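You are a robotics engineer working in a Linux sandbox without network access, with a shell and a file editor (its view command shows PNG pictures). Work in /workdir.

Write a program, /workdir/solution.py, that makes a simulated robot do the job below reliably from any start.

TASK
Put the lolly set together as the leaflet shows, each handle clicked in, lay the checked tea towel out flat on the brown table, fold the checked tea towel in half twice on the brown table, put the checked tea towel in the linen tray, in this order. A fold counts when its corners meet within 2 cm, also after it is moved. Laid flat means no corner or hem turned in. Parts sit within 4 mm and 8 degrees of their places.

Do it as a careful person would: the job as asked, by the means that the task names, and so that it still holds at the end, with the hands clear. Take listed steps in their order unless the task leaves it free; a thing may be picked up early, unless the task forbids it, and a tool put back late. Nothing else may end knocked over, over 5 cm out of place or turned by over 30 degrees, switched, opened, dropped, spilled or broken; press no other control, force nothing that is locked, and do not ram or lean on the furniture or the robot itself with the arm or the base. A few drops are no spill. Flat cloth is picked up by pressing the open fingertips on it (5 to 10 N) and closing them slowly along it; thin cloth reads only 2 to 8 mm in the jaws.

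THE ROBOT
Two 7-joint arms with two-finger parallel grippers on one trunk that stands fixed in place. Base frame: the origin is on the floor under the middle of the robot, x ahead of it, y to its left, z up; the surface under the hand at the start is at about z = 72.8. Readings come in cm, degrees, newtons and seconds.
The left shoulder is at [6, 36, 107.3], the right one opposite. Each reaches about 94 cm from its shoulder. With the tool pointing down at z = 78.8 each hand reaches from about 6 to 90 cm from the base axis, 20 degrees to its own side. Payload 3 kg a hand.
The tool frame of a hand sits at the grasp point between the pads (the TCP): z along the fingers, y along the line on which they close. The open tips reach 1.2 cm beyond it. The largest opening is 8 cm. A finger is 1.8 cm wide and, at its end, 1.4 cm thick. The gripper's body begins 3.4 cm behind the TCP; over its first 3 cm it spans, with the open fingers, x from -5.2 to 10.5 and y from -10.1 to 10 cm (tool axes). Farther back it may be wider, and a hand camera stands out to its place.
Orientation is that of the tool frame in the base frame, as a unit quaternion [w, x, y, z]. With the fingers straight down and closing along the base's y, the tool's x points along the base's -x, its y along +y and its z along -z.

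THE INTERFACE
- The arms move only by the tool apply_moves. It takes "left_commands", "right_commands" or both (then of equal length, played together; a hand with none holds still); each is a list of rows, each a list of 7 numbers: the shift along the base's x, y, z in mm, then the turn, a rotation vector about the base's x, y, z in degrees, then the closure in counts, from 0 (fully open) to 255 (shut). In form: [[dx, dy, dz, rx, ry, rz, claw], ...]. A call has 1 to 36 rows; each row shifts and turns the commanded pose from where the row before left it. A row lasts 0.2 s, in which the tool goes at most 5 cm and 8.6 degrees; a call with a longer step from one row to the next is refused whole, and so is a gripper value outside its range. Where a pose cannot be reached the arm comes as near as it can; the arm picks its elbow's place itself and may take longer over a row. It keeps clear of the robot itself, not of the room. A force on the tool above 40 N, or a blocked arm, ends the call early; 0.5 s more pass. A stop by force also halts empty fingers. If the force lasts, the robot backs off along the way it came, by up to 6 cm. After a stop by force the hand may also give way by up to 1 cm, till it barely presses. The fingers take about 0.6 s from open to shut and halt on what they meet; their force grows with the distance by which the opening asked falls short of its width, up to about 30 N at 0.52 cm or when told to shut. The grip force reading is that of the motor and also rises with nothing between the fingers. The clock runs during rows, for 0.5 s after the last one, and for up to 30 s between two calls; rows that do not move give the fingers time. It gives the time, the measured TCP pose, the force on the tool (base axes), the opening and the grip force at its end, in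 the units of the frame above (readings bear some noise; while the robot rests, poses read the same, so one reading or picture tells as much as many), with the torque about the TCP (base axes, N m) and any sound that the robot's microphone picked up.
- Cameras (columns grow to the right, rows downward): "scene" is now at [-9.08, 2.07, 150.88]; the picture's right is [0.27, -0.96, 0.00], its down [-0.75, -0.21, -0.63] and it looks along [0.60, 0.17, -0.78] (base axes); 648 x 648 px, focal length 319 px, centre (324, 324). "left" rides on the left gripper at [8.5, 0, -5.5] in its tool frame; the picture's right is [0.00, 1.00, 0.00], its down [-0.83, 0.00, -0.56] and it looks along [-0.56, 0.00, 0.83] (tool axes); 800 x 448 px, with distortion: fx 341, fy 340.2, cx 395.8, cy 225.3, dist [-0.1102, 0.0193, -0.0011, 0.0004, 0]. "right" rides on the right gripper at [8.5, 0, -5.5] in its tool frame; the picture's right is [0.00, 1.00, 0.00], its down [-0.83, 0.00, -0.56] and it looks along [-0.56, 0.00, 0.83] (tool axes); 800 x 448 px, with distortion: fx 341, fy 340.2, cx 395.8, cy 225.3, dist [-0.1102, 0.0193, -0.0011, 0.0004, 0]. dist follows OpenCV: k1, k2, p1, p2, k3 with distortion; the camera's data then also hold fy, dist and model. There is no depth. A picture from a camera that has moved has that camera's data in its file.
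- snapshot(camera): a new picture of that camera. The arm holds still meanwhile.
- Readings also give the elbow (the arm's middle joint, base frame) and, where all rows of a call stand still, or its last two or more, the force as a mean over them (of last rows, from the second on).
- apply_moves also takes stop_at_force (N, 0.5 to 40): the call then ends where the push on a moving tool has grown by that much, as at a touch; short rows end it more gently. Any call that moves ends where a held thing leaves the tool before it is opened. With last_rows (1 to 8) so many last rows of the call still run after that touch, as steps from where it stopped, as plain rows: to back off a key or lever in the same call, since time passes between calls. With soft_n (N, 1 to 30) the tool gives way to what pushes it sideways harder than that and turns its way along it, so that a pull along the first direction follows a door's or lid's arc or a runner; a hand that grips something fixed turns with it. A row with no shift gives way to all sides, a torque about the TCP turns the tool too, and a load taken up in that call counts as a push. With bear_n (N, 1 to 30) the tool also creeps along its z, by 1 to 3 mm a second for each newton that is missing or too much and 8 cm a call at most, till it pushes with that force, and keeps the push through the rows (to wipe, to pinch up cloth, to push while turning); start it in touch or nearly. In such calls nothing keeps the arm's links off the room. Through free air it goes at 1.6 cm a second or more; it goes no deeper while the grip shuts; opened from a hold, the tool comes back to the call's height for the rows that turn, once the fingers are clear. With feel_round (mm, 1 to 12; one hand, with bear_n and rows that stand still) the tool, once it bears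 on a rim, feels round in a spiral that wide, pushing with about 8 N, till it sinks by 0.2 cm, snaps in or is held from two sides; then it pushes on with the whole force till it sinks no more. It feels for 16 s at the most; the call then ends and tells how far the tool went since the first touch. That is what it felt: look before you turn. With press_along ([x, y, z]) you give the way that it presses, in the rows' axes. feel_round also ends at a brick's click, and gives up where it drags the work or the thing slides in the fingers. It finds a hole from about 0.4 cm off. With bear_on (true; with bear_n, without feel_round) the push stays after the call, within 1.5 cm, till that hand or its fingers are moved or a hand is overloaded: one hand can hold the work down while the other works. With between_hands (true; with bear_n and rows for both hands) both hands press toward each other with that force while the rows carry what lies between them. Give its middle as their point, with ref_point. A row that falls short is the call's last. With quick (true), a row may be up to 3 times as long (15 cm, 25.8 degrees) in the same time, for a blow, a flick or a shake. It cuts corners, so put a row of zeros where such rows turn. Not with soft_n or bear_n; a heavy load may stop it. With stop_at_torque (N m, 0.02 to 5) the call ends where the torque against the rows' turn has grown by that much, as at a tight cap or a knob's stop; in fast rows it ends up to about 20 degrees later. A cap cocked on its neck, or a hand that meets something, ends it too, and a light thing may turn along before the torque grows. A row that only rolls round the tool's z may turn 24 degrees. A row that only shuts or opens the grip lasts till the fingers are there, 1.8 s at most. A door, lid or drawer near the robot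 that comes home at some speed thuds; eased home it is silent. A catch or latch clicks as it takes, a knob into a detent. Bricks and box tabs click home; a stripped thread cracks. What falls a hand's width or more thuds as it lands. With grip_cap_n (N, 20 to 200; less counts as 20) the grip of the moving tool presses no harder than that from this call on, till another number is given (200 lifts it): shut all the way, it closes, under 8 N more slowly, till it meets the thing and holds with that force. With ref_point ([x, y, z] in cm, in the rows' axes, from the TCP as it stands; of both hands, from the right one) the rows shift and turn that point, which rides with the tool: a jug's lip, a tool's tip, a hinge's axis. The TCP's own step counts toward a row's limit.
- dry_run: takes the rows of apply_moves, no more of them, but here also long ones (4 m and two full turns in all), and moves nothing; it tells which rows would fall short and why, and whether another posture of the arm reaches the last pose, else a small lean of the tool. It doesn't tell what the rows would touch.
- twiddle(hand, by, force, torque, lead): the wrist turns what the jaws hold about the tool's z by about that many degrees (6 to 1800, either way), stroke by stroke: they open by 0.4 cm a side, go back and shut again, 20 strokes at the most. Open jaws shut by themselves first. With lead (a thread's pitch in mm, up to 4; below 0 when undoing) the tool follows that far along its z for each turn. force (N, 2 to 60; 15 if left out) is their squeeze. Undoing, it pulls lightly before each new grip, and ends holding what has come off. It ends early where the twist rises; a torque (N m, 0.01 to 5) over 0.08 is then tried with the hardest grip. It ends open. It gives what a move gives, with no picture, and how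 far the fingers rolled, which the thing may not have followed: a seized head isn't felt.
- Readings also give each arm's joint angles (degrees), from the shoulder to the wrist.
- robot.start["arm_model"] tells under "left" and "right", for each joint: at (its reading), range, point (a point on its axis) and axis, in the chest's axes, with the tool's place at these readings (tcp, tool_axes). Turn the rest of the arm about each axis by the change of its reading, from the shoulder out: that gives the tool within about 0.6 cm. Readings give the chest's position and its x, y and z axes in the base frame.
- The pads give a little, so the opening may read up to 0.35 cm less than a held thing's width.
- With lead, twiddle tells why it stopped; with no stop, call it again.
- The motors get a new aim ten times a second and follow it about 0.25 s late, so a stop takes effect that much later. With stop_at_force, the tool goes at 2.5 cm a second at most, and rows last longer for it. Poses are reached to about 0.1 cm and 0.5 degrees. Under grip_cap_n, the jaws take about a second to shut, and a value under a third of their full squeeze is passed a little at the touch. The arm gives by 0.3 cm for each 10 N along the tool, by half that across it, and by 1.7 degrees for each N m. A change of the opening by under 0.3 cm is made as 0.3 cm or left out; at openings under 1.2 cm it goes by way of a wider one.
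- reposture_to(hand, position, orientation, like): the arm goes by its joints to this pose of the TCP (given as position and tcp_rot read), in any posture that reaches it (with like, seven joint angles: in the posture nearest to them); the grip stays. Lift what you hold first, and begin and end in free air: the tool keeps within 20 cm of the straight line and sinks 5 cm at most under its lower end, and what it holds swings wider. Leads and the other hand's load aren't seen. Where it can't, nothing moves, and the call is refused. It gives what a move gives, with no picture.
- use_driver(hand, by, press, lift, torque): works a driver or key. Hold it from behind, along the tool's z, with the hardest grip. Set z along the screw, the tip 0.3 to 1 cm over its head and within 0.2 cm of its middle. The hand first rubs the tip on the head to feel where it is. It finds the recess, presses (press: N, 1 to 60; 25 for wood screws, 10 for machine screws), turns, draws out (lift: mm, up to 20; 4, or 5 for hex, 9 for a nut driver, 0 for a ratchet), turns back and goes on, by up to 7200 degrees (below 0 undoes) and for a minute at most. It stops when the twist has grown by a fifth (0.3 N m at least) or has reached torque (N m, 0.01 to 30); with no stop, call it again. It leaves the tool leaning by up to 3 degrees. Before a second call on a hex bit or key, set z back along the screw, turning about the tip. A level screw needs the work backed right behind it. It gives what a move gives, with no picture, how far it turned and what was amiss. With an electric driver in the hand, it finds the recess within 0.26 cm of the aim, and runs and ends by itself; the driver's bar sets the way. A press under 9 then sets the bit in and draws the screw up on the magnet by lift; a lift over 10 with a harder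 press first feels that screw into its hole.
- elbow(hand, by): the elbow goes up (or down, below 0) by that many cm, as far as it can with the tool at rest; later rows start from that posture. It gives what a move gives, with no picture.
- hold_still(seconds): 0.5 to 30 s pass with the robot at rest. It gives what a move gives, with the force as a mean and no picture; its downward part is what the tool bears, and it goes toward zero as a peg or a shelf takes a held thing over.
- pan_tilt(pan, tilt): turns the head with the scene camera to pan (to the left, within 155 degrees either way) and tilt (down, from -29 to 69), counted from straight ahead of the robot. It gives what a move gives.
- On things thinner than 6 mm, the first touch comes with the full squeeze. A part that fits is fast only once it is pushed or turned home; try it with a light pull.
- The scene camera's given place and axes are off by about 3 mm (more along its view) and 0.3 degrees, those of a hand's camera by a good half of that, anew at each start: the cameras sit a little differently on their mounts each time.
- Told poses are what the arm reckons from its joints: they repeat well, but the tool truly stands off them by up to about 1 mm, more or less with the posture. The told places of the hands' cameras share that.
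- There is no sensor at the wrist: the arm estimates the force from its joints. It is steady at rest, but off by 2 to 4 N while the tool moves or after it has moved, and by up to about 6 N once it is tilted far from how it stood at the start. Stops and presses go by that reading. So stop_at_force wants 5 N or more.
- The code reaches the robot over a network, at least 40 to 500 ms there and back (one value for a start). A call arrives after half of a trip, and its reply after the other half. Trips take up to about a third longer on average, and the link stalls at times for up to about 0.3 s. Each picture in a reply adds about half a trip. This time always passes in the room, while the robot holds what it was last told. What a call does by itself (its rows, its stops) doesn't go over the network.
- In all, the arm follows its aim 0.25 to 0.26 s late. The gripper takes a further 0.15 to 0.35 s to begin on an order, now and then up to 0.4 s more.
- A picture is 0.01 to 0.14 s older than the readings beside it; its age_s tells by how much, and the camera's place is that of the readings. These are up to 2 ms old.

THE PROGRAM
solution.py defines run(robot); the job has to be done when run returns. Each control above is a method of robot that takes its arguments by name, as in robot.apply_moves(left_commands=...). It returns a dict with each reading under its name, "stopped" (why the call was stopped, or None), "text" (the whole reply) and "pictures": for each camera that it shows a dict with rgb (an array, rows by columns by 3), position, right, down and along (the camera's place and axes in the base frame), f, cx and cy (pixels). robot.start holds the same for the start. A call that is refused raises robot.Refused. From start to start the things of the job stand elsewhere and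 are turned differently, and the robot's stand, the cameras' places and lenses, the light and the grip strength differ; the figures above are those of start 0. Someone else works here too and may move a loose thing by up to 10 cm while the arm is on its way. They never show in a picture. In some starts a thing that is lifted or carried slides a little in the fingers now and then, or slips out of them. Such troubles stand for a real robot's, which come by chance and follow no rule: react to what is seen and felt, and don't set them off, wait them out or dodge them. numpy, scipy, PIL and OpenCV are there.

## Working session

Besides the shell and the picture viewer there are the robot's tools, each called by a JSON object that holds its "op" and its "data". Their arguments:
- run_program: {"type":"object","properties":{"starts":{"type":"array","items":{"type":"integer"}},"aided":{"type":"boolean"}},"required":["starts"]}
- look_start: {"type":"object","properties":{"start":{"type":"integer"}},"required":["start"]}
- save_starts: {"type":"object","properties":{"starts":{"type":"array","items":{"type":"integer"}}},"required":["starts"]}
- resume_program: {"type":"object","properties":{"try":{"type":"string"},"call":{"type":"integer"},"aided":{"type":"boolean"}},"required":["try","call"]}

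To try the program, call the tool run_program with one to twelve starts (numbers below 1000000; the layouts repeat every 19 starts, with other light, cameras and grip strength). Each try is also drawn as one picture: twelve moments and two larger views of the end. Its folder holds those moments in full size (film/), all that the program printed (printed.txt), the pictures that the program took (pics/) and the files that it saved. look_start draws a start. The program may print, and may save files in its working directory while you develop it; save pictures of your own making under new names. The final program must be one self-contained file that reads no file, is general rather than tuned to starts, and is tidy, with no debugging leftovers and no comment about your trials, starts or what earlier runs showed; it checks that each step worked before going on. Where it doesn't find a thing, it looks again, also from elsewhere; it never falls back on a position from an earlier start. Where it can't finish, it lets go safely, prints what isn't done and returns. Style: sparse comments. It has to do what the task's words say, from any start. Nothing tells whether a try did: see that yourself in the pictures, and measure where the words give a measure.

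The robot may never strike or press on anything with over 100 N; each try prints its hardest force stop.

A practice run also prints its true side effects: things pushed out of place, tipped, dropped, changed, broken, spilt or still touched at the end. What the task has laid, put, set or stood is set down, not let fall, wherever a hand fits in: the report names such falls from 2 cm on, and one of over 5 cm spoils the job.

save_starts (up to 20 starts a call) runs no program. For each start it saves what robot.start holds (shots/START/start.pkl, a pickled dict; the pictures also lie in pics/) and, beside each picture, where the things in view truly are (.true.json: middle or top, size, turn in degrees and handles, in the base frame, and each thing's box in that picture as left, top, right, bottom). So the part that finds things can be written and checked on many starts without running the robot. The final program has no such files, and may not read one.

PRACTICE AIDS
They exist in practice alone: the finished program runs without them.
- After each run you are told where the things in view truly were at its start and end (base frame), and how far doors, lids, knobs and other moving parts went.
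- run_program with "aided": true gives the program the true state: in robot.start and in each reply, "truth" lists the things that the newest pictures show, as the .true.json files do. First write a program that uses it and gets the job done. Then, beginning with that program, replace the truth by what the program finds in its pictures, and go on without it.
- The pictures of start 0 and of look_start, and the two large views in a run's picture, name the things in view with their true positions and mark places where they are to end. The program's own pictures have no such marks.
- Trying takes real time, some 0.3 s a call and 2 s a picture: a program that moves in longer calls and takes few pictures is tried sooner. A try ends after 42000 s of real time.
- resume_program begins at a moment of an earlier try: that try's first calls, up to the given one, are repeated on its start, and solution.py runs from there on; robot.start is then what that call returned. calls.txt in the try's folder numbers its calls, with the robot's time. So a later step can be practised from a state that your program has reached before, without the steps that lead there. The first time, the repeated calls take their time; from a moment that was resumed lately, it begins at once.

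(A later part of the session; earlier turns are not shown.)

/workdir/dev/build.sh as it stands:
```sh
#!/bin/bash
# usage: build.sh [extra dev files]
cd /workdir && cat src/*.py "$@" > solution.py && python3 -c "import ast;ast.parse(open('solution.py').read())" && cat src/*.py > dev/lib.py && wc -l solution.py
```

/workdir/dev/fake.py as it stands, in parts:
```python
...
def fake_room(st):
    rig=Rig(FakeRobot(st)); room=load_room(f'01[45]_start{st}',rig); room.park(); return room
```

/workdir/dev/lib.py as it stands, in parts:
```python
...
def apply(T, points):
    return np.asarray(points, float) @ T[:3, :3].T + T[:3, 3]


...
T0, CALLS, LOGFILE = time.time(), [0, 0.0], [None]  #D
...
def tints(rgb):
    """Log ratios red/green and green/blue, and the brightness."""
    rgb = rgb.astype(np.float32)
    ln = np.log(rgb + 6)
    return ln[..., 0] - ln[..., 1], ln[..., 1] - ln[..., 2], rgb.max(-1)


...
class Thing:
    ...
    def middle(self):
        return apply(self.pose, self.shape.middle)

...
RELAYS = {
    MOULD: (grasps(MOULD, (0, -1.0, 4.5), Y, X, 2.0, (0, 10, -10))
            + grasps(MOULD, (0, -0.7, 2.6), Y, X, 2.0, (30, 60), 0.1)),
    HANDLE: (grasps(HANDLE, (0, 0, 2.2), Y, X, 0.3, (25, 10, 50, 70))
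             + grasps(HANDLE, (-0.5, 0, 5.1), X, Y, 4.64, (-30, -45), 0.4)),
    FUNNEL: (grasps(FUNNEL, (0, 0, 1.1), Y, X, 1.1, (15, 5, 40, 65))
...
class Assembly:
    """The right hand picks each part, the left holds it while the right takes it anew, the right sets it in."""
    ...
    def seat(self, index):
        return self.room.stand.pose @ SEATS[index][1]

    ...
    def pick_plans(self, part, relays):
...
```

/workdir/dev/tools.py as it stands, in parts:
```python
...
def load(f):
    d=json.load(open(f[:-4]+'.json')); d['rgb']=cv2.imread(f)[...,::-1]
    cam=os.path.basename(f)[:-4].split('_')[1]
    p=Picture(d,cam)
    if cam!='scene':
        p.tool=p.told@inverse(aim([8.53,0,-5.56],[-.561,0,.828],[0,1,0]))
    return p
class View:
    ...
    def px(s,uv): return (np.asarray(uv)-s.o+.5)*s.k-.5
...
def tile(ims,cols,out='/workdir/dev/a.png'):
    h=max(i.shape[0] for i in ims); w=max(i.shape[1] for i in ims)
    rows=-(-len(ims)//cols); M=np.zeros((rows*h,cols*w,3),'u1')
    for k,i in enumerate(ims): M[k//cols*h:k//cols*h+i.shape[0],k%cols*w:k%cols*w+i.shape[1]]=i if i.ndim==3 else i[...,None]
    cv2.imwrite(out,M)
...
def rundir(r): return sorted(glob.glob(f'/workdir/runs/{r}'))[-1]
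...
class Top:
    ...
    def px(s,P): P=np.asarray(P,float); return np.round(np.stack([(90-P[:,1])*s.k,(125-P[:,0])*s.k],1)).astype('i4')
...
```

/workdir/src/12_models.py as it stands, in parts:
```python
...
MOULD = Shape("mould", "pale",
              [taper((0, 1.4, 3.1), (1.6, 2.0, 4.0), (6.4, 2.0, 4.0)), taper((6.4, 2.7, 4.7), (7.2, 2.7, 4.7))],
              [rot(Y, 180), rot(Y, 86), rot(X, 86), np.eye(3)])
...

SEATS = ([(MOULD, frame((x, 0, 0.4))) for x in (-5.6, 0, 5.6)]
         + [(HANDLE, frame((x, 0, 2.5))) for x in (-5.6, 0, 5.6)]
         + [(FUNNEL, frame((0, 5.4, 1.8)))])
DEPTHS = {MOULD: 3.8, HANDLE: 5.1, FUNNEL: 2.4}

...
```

View /workdir/dev/a.png

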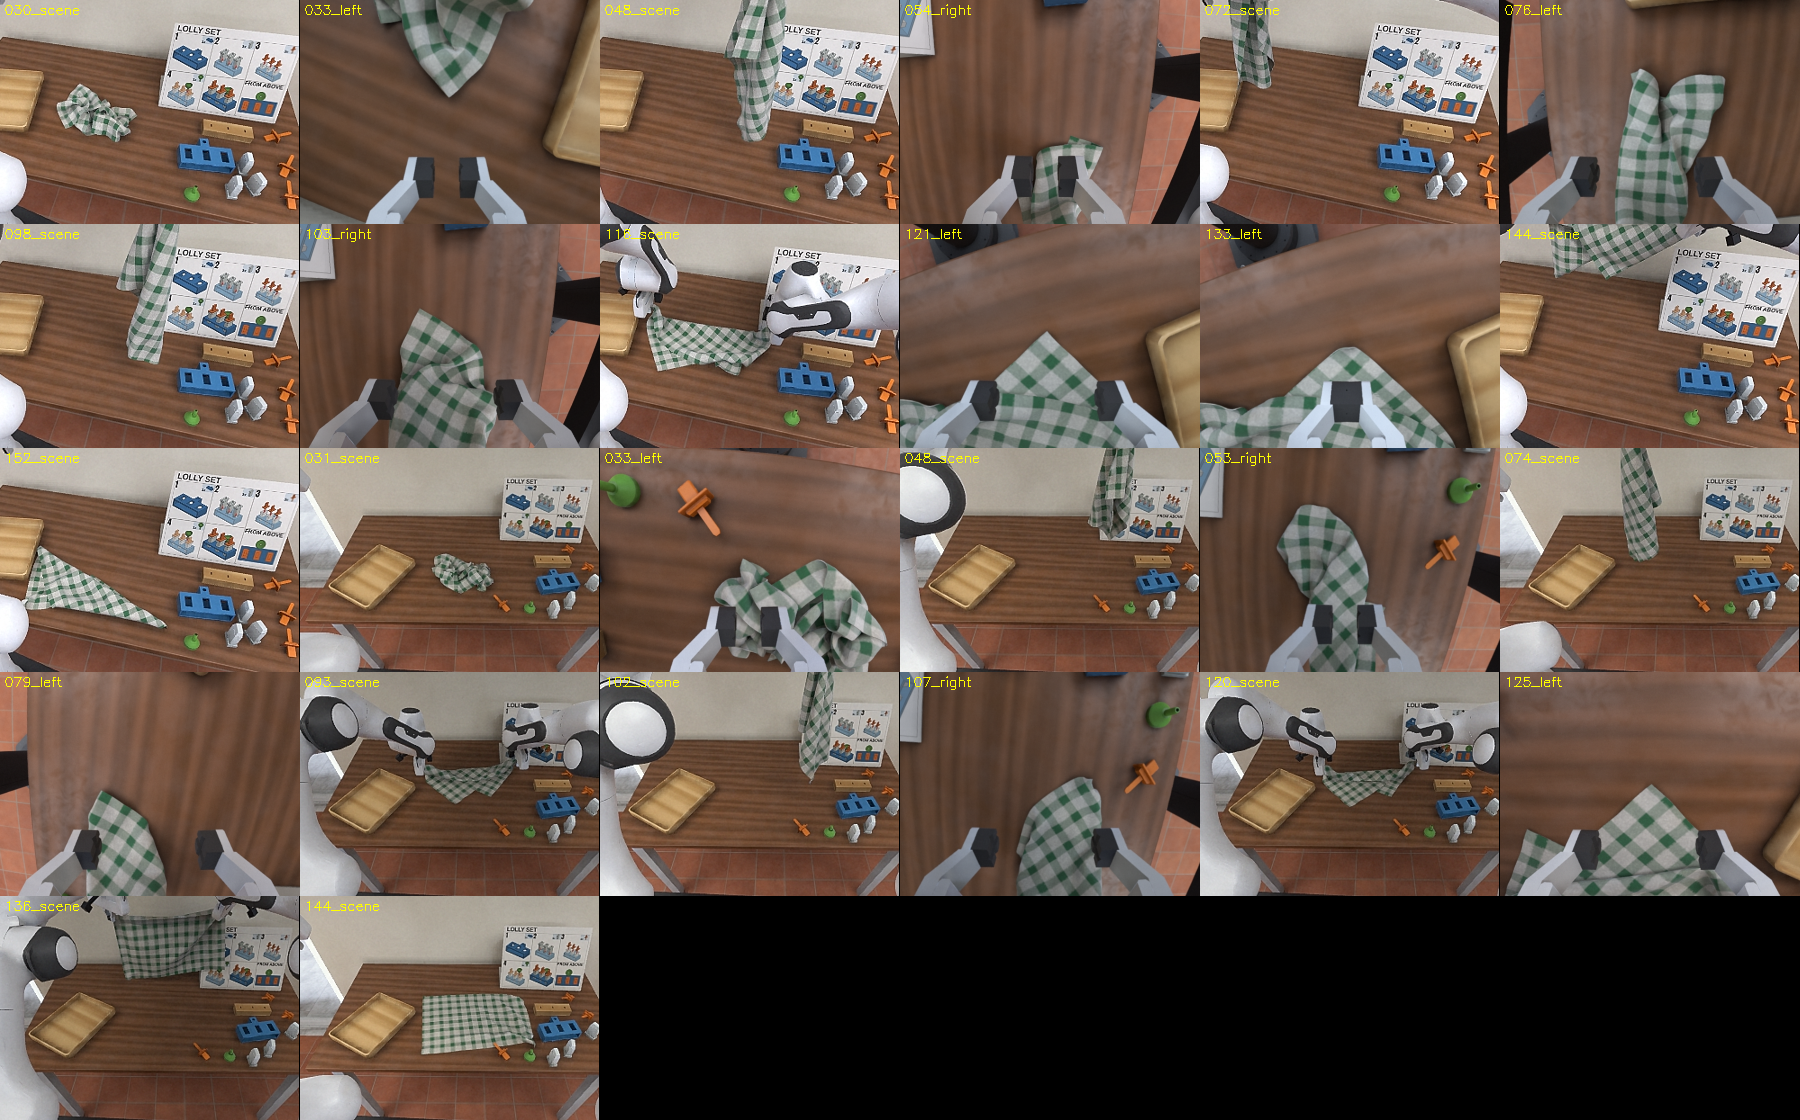

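```bash
cd /workdir/dev && python3 -c "
from tools import *
ims=[]
for r,ks in (('016_start0',(13,15,29,31)),('016_start14',(11,13,14,16)),('016_start1',(13,14,15,16))):
    fs=sorted(glob.glob(rundir(r)+'/pics/*.png'))
    for k in ks:
        p=load(fs[min(k,len(fs)-1)]); a,b,l=tints(cv2.GaussianBlur(p.rgb,(0,0),1.2))
        t=np.dstack([128-b*500,128-a*500+0*b,128+(a+b)*400]).clip(0,255).astype('u1')
        ims+= [cv2.resize(x[40:420,170:630],(280,231),interpolation=cv2.INTER_AREA) for x in (p.rgb[...,::-1],t)]
tile(ims,6)"
```

```text
(no output)
```

View /workdir/dev/a.png

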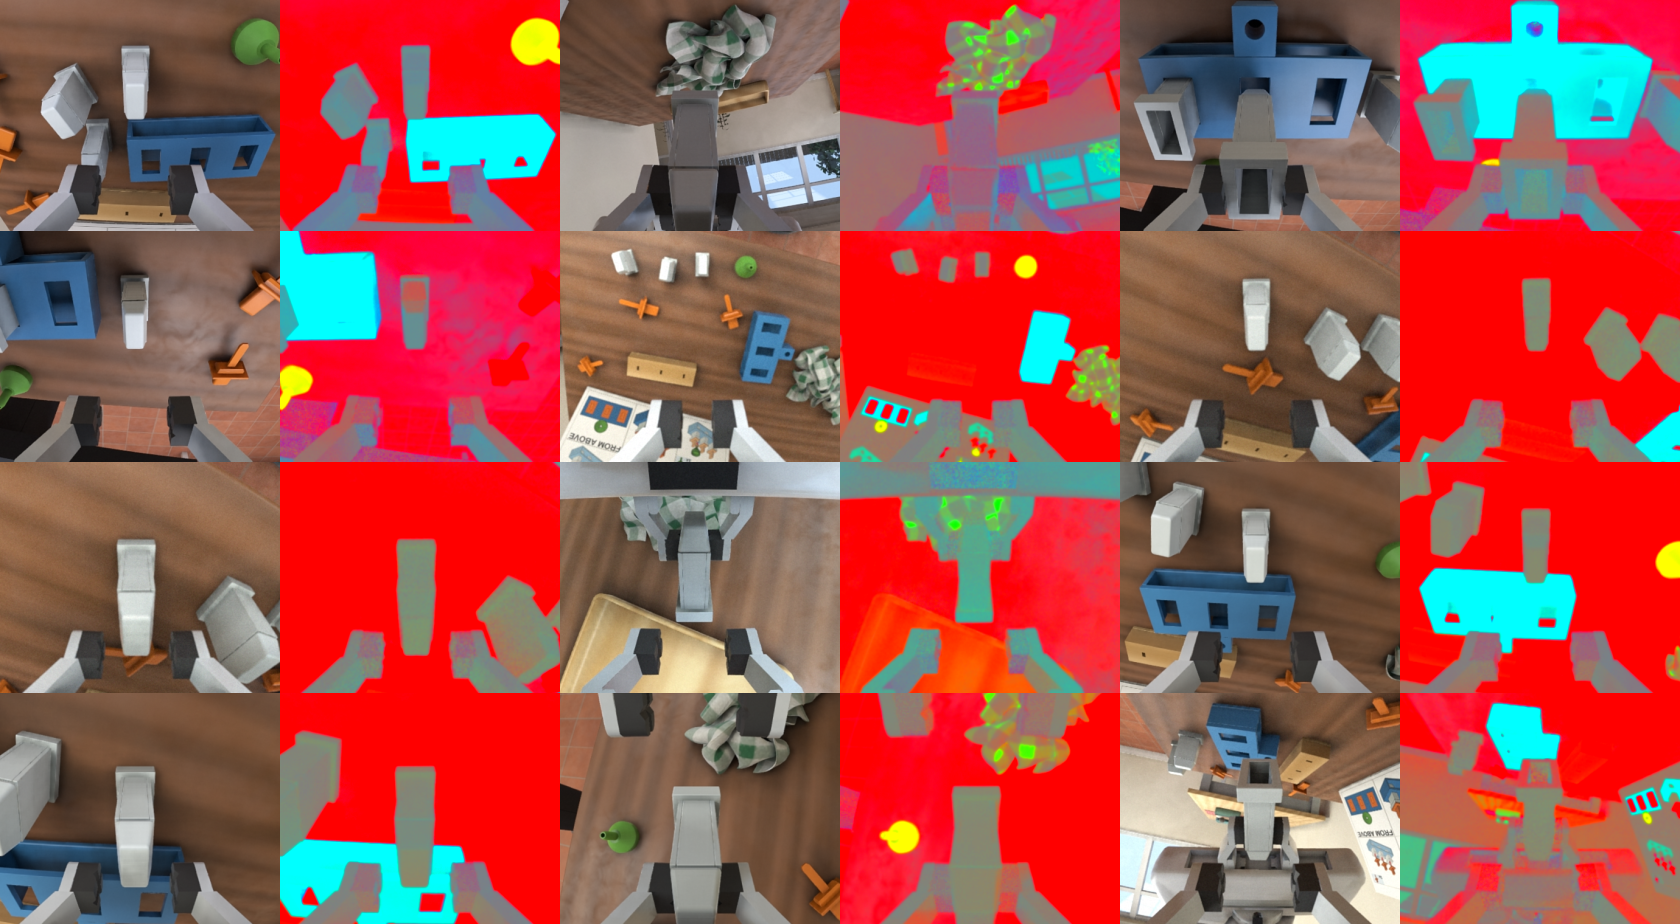

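```bash
cd /workdir && sed -i 's/frame((x, 0, 0.4))/frame((x, 0, 0.8))/; s/frame((x, 0, 2.5))/frame((x, 0, 2.95))/; s/frame((0, 5.4, 1.8))/frame((0, 5.4, 1.65))/; s/MOULD: 3.8, HANDLE: 5.1, FUNNEL: 2.4/MOULD: 3.4, HANDLE: 5.05, FUNNEL: 2.55/' src/12_models.py && dev/build.sh && cd dev && cat > m10.py <<'EOF'
from fake import *
from multiprocessing import Pool
def one(st):
    lib.LOGFILE[0]=open('/dev/null','w')
    room=fake_room(st); A=Assembly(room); parts=[t for t in room.loose if t.shape is not MOULD]; out=[]; T=Top(room,4,True); bad=False
    for part in parts:
        r=[]
        for n in (0,3,6):
            room.loose=[part]; room.seated={k:Thing(SEATS[k][0],A.seat(k)) for k in range(n)}
            pl=A.pick_plans(part,RELAYS[part.shape]); r.append(min([p[0] for p in pl]+[9]))
        if max(r)>0.9:
            out.append(f'{part.shape.name} {part.middle[:2]} {np.array(r)}'); bad=True
            for h in part.shape.hulls: cv2.fillConvexPoly(T.im,cv2.convexHull(T.px(apply(part.pose,h.corners))),(0,0,0))
    im=T.im[100:400,300:680].copy(); cv2.putText(im,str(st),(3,15),0,.5,(0,0,0))
    return f'{st} '+' | '.join(out), im if bad else None
with Pool(2) as P: R=P.map(one,range(19))
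print('\n'.join(r for r,i in R if i is not None)); tile([i for r,i in R if i is not None],4)
EOF
OMP_NUM_THREADS=1 python3 m10.py
```

```text
1780 solution.py
Still running in the background as job /tmp/bash_jobs.1000/ee90608374be (pid 4271).
```

View /workdir/dev/a.png

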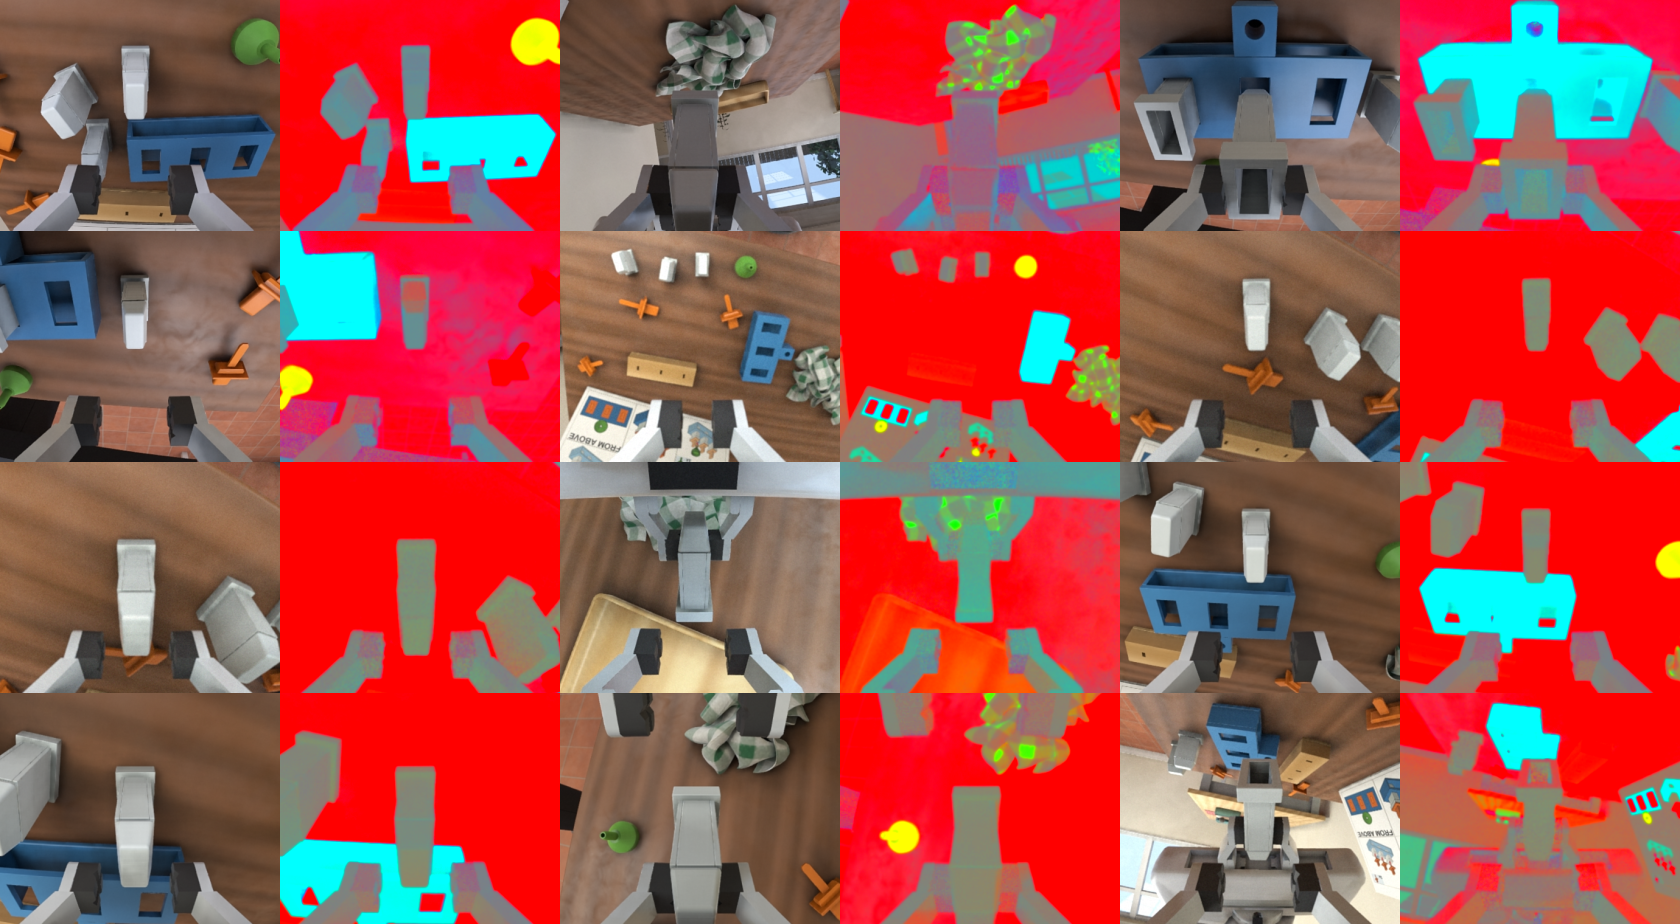

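```bash
J=/tmp/bash_jobs.1000/ee90608374be; cat $J/rc 2>/dev/null; tail -40 $J/stdout; tail -5 $J/stderr; ps aux | grep python | head; cd /workdir; wc -l src/*.py
```

```text
1780 solution.py
agent     4412  0.0  0.0   4320  2668 ?        S    23:50   0:00 grep python
  269 src/00_core.py
   28 src/01_dev.py
  118 src/05_rig.py
  169 src/10_vision.py
   71 src/12_models.py
   87 src/14_fit.py
  196 src/16_world.py
  231 src/18_room.py
   65 src/20_grasps.py
  282 src/22_lolly.py
   64 src/30_cloth.py
  192 src/32_towel.py
    8 src/90_run.py
 1780 total
```

```bash
cd /workdir; cat src/00_core.py src/01_dev.py src/05_rig.py
```

```text
"""Assembles the lolly set, then spreads the tea towel, folds it twice and lays it in the tray.

Lengths are in cm and angles in degrees; poses are 4x4 matrices in the base frame.
"""
import itertools

import cv2
import numpy as np
from scipy import ndimage, optimize
from scipy.spatial import ConvexHull, cKDTree
from scipy.spatial.transform import Rotation

HANDS = ("left", "right")
OTHER = {"left": "right", "right": "left"}
SIDE = {"left": 1.0, "right": -1.0}
X, Y, Z = np.eye(3)
OPEN = 8.0
TIP = 1.2
ARM_RADIUS = 7.0


class Failure(Exception):
    """A step did not work."""


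# ---------------------------------------------------------------- geometry

def unit(v):
    v = np.asarray(v, float)
    return v / np.maximum(np.linalg.norm(v, axis=-1, keepdims=True), 1e-12)


def norm(v):
    return np.linalg.norm(v, axis=-1)


def heading(degrees):
    return np.array([np.cos(np.radians(degrees)), np.sin(np.radians(degrees)), 0.0])


def bearing(v):
    return float(np.degrees(np.arctan2(v[1], v[0])))


def wrap(degrees, period=360.0):
    return (degrees + period / 2) % period - period / 2


def angle_between(a, b):
    return float(np.degrees(np.arccos(np.clip(unit(a) @ unit(b), -1, 1))))


def at_height(p, z):
    return np.array([p[0], p[1], z], float)


def rot(axis, degrees):
    return cv2.Rodrigues(unit(axis) * np.radians(degrees))[0]


def rotvec(R):
    return Rotation.from_matrix(R).as_rotvec(degrees=True)


def frame(p=(0, 0, 0), R=None):
    T = np.eye(4)
    T[:3, 3] = p
    if R is not None:
        T[:3, :3] = R
    return T


def inverse(T):
    return frame(-T[:3, :3].T @ T[:3, 3], T[:3, :3].T)


def apply(T, points):
    return np.asarray(points, float) @ T[:3, :3].T + T[:3, 3]


def shifted(T, by):
    return frame(T[:3, 3] + by, T[:3, :3])


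def backed(T, by):
    return shifted(T, -by * T[:3, 2])


def twist(v):
    """Small motion from three shifts and a rotation vector."""
    return frame(v[:3], cv2.Rodrigues(np.radians(np.asarray(v[3:6], float)))[0])


def aim(p, along, x_side):
    """Frame at p whose z points along `along`, with its x toward `x_side`."""
    z = unit(along)
    y = unit(np.cross(z, x_side))
    return frame(p, np.column_stack([np.cross(y, z), y, z]))


def down(p, yaw=0.0, lean=0.0):
    """Tool pointing down with its camera at the back of `yaw`; `lean` swings the tips forward."""
    ahead = heading(yaw)
    c, s = np.cos(np.radians(lean)), np.sin(np.radians(lean))
    return aim(p, s * ahead - c * Z, -c * ahead - s * Z)


def gap(A, B):
    return float(norm(A[:3, 3] - B[:3, 3])), float(norm(rotvec(A[:3, :3] @ B[:3, :3].T)))


def blend(A, B, share):
    turn = rotvec(B[:3, :3] @ A[:3, :3].T) * share
    return frame(A[:3, 3] + share * (B[:3, 3] - A[:3, 3]), cv2.Rodrigues(np.radians(turn))[0] @ A[:3, :3])


# ---------------------------------------------------------------- pictures

class Picture:
    def __init__(self, data, camera):
        self.rgb = np.ascontiguousarray(data["rgb"])
        self.camera, self.tool, self.opening = camera, None, OPEN
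        self.told = aim(data["position"], data["along"], data["right"])
        self.pose = self.told
        self.focal = np.array([data["f"], data.get("fy", data["f"])], float)
        self.centre = np.array([data["cx"], data["cy"]], float) - 0.5
        self.dist = np.array(data.get("dist", np.zeros(5)), float)
        self.height, self.width = self.rgb.shape[:2]
        self.cache = {}

    @property
    def eye(self):
        return self.pose[:3, 3]

    def _distort(self, n):
        k1, k2, p1, p2, _ = self.dist
        x, y = n[..., 0], n[..., 1]
        r2 = np.minimum(x * x + y * y, 4.0)
        gain = 1 + k1 * r2 + k2 * r2 * r2
        return np.stack([x * gain + 2 * p1 * x * y + p2 * (r2 + 2 * x * x),
                         y * gain + p1 * (r2 + 2 * y * y) + 2 * p2 * x * y], -1)

    def depth(self, points):
        return (np.asarray(points, float) - self.eye) @ self.pose[:3, 2]

    def project(self, points):
        local = (np.asarray(points, float) - self.eye) @ self.pose[:3, :3]
        flat = np.clip(local[..., :2] / np.maximum(local[..., 2:], 1e-3), -12, 12)
        return self._distort(flat) * self.focal + self.centre

    def rays(self, pixels):
        seen = (np.asarray(pixels, float) - self.centre) / self.focal
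        n = seen.copy()
        for _ in range(12 if self.dist.any() else 0):
            n += seen - self._distort(n)
        return unit(np.concatenate([n, np.ones_like(n[..., :1])], -1) @ self.pose[:3, :3].T)

    def on_plane(self, pixels, point, normal=Z):
        rays = self.rays(pixels)
        return self.eye + rays * (((point - self.eye) @ normal) / (rays @ normal))[..., None]

    def on_level(self, pixels, z):
        return self.on_plane(pixels, z * Z)

    def inside(self, pixels, margin=0):
        u, v = pixels[..., 0], pixels[..., 1]
        return (u >= margin) & (v >= margin) & (u <= self.width - 1 - margin) & (v <= self.height - 1 - margin)


def sample(image, pixels, mode=cv2.INTER_LINEAR):
    pixels = np.asarray(pixels, np.float32)
    grid = pixels if pixels.ndim == 3 else pixels.reshape(1, -1, 2)
    return cv2.remap(image, grid, None, mode).reshape(pixels.shape[:-1] + image.shape[2:])


def triangulate(eyes, rays):
    """The point nearest to all rays, and its greatest distance from one."""
    across = [np.eye(3) - np.outer(r, r) for r in rays]
    point = np.linalg.lstsq(sum(across), sum(a @ e for a, e in zip(across, eyes)), rcond=None)[0]
    return point, max(norm(a @ (point - e)) for a, e in zip(across, eyes))


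# ---------------------------------------------------------------- arms

class Arm:
    """Kinematics of one arm, for choosing poses and postures that it reaches with ease."""

    def __init__(self, start, hand):
        model = start["arm_model"][hand]
        chest = frame(start["chest position"], np.array(start["chest axes"]).T)
        self.zero = np.array(model["at"], float)
        self.low, self.high = np.array(model["range"], float).T
        self.points = apply(chest, model["point"])
        self.axes = unit(np.array(model["axis"]) @ chest[:3, :3].T)
        self.tool = read_pose(start, hand)
        self.shoulder = self.points[0]
        self.rest = self.zero * [0, 0, 0, 1, 0, 1, 0]
        self.skews = np.array([np.cross(np.eye(3), a) for a in self.axes])

    def forward(self, joints):
        turns = np.radians(np.atleast_2d(joints) - self.zero)
        R, p = np.tile(np.eye(3), (len(turns), 1, 1)), np.zeros((len(turns), 3))
        points, axes = [], []
        for turn, point, axis, K in zip(turns.T[..., None, None], self.points, self.axes, self.skews):
            points.append(R @ point + p)
            axes.append(R @ axis)
            R = R @ (np.eye(3) + np.sin(turn) * K + (1 - np.cos(turn)) * (K @ K))
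            p = points[-1] - R @ point
        return R @ self.tool[:3, 3] + p, R @ self.tool[:3, :3], np.stack(points, 1), np.stack(axes, 1)

    def tool_at(self, joints):
        p, R, _, _ = self.forward(joints)
        return frame(p[0], R[0])

    def balls(self, joints):
        """Centres of balls of ARM_RADIUS that cover the arm down to the wrist."""
        _, tool, points, axes = self.forward(joints)
        shoulder, elbow, wrist, flange = (points[:, k] for k in (1, 3, 5, 6))
        lines = ((shoulder, elbow, 4), (elbow, wrist, 6), (wrist - 3 * axes[:, 5], wrist + 3 * axes[:, 5], 2),
                 (flange - 12 * tool[..., 2], flange - 8 * tool[..., 2], 2))
        return np.concatenate([np.linspace(a, b, n, axis=1) for a, b, n in lines], 1)

    def roll_room(self, joints):
        return min(joints[6] - self.low[6], self.high[6] - joints[6])

    def path(self, first, last, start, goal, shares):
        """Poses from `start` to `goal` while the joints turn evenly from `first` to `last`."""
        poses = [frame(p, R) for p, R in zip(*self.forward(first + shares[:, None] * (last - first))[:2])]
        errors = inverse(poses[0]) @ start, inverse(poses[-1]) @ goal
        return [pose @ blend(*errors, share) for pose, share in zip(poses, shares)]

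    def solve(self, poses, seed=None, rounds=40):
        """Joint angles for each pose and their distance from the limits (below 0: out of reach)."""
        poses = np.asarray(poses).reshape(-1, 4, 4)
        if seed is None:
            q = np.tile(self.rest, (len(poses), 1))
            out = poses[:, :3, 3] - self.shoulder
            q[:, 0] = np.degrees(np.arctan2(out[:, 1], out[:, 0])) * np.sign(self.axes[0, 2])
            _, R, _, axes = self.forward(q)
            quat = Rotation.from_matrix(poses[:, :3, :3] @ R.transpose(0, 2, 1)).as_quat()
            roll = 2 * np.degrees(np.arctan2((quat[:, :3] * axes[:, 6]).sum(1), quat[:, 3]))
            middle = (self.low[6] + self.high[6]) / 2
            q[:, 6] = middle + wrap(roll - middle)
        else:
            q = np.broadcast_to(seed, (len(poses), 7)).astype(float)
        for k in range(rounds + 1):
            p, R, points, axes = self.forward(q)
            turn = Rotation.from_matrix(poses[:, :3, :3] @ R.transpose(0, 2, 1)).as_rotvec()
            error = np.hstack([(poses[:, :3, 3] - p) / 40, turn])
            if k == rounds:
                break
            J = np.concatenate([np.cross(axes, p[:, None] - points) / 40, axes], 2).transpose(0, 2, 1)
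            ease = (self.rest - q) * [0, 0, 0.3, 0, 0.03, 0, 0]
            ease += 0.5 * (np.maximum(self.low + 25 - q, 0) - np.maximum(q - self.high + 25, 0))
            ease = np.radians(ease)[..., None] * (k < rounds - 6)
            step = ease + J.transpose(0, 2, 1) @ np.linalg.solve(
                J @ J.transpose(0, 2, 1) + 0.002 * np.eye(6), error[..., None] - J @ ease)
            step = np.degrees(step[..., 0])
            q = np.clip(q + step / np.maximum(np.abs(step).max(1, keepdims=True) / 20, 1), self.low, self.high)
        slack = np.minimum(q - self.low, self.high - q)
        slack[:, 3] = np.minimum(slack[:, 3], q[:, 3] - 30)
        return q, np.where(norm(error) < 0.004, slack.min(1), -1.0 - 100 * norm(error))


def read_pose(reply, hand):
    w, x, y, z = reply[hand + "_tcp_rot"]
    return frame(reply[hand + "_position"], Rotation.from_quat([x, y, z, w]).as_matrix())


import time, pickle  #D
np.set_printoptions(precision=2, suppress=True, linewidth=220)  #D
T0, CALLS, LOGFILE = time.time(), [0, 0.0], [None]  #D
def log(*a):  #D
    print(f"[{CALLS[0]} {CALLS[1]:.0f}s {time.time() - T0:.0f}r]", *(np.round(x, 2) if isinstance(x, (float, tuple)) and not any(isinstance(y, str) for y in np.ravel(x)) else x for x in a), file=LOGFILE[0], flush=True)  #D
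def extra(rig):  #D
    return " | ".join(l for l in rig.state["text"].split("\n") if not l.startswith(("left_", "right_", "chest", "head", "clock")) and "joints allow" not in l)  #D
class Spy:  #D
    def __init__(self, robot):  #D
        self.robot, self.start, self.Refused, self.truth = robot, robot.start, robot.Refused, []  #D
        LOGFILE[0] = open("log.txt", "w")  #D
    def __getattr__(self, name):  #D
        def call(**k):  #D
            CALLS[0] += 1  #D
            r = getattr(self.robot, name)(**k)  #D
            CALLS[1] = r.get("clock", CALLS[1]) or CALLS[1]  #D
            if name == "snapshot":  #D
                self.truth = r.get("truth") or []  #D
            return r  #D
        return call  #D
def dump(room, name, **more):  #D
    t = lambda x: None if x is None else (x.shape.name, x.pose)  #D
    pickle.dump(dict({k: t(getattr(room, k)) for k in ("table", "tray", "leaflet", "stand", "block")}, loose=[t(x) for x in room.loose], seated={k: t(x) for k, x in room.seated.items()}, heap=room.heap, errors=room.rig.mount_errors, mounts=room.rig.mounts, start={k: v for k, v in room.rig.robot.start.items() if k not in ('pictures', 'text', 'truth')}, **more), open(name, "wb"))  #D
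def tell(rig, text, camera=None):  #D
    camera and rig.look(camera)  #D
    t = [t for t in rig.robot.truth if t["name"] == "checked tea towel"]  #D
    log(text, *(("| true", " ".join("%.1f,%.1f,%.1f" % tuple(c) for c in t[0]["own_corners"]), t[0]["lies_open"]) if t else ()))  #D
    return np.array(t[0]["own_corners"]) if t else None  #D
class Rig:
    """The robot, driven by absolute poses."""

    def __init__(self, robot):
        self.robot = robot
        self.state = robot.start
        self.arms = {h: Arm(robot.start, h) for h in HANDS}
        self.asked = {h: OPEN for h in HANDS}
        self.mounts = {h: inverse(self.pose(h)) @ self.shoot(h).told for h in HANDS}
        self.mount_errors = {h: np.eye(4) for h in HANDS}

    def pose(self, hand):
        return read_pose(self.state, hand)

    def place(self, hand):
        return np.array(self.state[hand + "_position"], float)

    def opening(self, hand):
        return float(self.state[hand + "_gripper_width"])

    def force(self, hand):
        return np.array(self.state[hand + "_wrist_force"], float)

    def joints(self, hand):
        return np.array(self.state[hand + "_joint angles"], float)

    def shoot(self, camera):
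        return Picture(self.robot.snapshot(camera=camera)["pictures"][camera], camera)

    def look(self, camera):
        picture = self.shoot(camera)
        if camera in HANDS:
            picture.tool, picture.opening = picture.told @ inverse(self.mounts[camera]), self.opening(camera)
            picture.pose = picture.told @ self.mount_errors[camera]
        return picture

    def row(self, hand, shift=(0, 0, 0), turn=(0, 0, 0)):
        claw = float(np.clip(255 * (1 - self.asked[hand] / OPEN), 0, 255))
        return [*(10.0 * float(s) for s in shift), *map(float, turn), claw]

    def send(self, rows, **options):
        self.state = self.robot.apply_moves(**{h + "_commands": r for h, r in rows.items()}, **options)
        return self.state["stopped"]

    def play(self, tracks, **options):
        """Runs through one pose a row for each hand; returns why it stopped early, or None."""
        count = len(next(iter(tracks.values())))
        for first in range(0, count, 36):
            rows = {}
            for hand, track in tracks.items():
                now, rows[hand] = self.pose(hand), []
                for goal in track[first:first + 36]:
                    shift, turn = goal[:3, 3] - now[:3, 3], rotvec(goal[:3, :3] @ now[:3, :3].T)
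                    share = 1 / max(1, norm(shift) / 4.95, norm(turn) / 8.55)
                    rows[hand].append(self.row(hand, shift * share, turn * share))
                    now = blend(now, goal, share)
            stopped = self.send(rows, **options)
            if stopped:
                return stopped
        return None

    def move_both(self, goals, speed=4.0, turn=8.0, settle=1, **options):
        """Straight moves through each hand's list of poses, in step with each other."""
        ways = {h: [self.pose(h)] + (g if isinstance(g, list) else [g]) for h, g in goals.items()}
        tracks = {h: [] for h in ways}
        for leg in range(len(next(iter(ways.values()))) - 1):
            spans = np.array([gap(way[leg], way[leg + 1]) for way in ways.values()])
            count = max(1, int(np.ceil((spans / [speed, turn]).max())))
            for hand, way in ways.items():
                tracks[hand] += [blend(way[leg], way[leg + 1], (k + 1) / count) for k in range(count)]
        return self.play({h: t + t[-1:] * settle for h, t in tracks.items()}, **options)

    def move(self, hand, goal, **options):
        return self.move_both({hand: goal}, **options)

    def swing(self, goals, joints, speed=4.6):
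        """Moves by the joints, which takes the wrists the right way round and keeps the elbows easy."""
        def paths(shares):
            return {h: self.arms[h].path(self.joints(h), joints[h], self.pose(h), goals[h], shares) for h in goals}

        fine = np.linspace(0, 1, 61)
        steps = np.array([[gap(a, b) for a, b in zip(path, path[1:])] for path in paths(fine).values()])
        rows = np.concatenate([[0], np.cumsum((steps / [speed, 8.2]).max((0, 2)) + 1e-6)])
        shares = np.interp(np.linspace(0, rows[-1], int(rows[-1]) + 2), rows, fine)
        stopped = self.play(paths(np.append(shares[1:], 1.0)))
        for hand, goal in goals.items():
            astray = np.abs(self.joints(hand) - joints[hand]).max() > 30 or not self.is_at(hand, goal)
            if astray and not stopped and min(self.place(hand)[2], goal[2, 3]) > TABLE_HEIGHT + 20:
                self.reposture(hand, goal, joints[hand])
        return stopped

    def is_at(self, hand, goal, within=0.5):
        shift, turn = gap(self.pose(hand), goal)
        return shift < within and turn < 6 * within

    def reposture(self, hand, goal, joints):
        x, y, z, w = Rotation.from_matrix(goal[:3, :3]).as_quat().tolist()
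        try:
            self.state = self.robot.reposture_to(hand=hand, position=goal[:3, 3].tolist(),
                                                 orientation=[w, x, y, z], like=joints.tolist())
        except self.robot.Refused:
            if not self.is_at(hand, goal):
                raise Failure(f"the {hand} arm finds no way to its goal") from None

    def grip(self, hands, width, wait=1, **options):
        hands = [hands] if isinstance(hands, str) else list(hands)
        for hand in hands:
            self.asked[hand] = width
        self.send({h: [self.row(h)] * (1 + wait) for h in hands}, **options)
        return self.opening(hands[0])

    def rest(self, seconds=0.5):
        self.state = self.robot.hold_still(seconds=seconds)

    def turn_head(self, pan, tilt):
        self.state = self.robot.pan_tilt(pan=float(pan), tilt=float(tilt))
```

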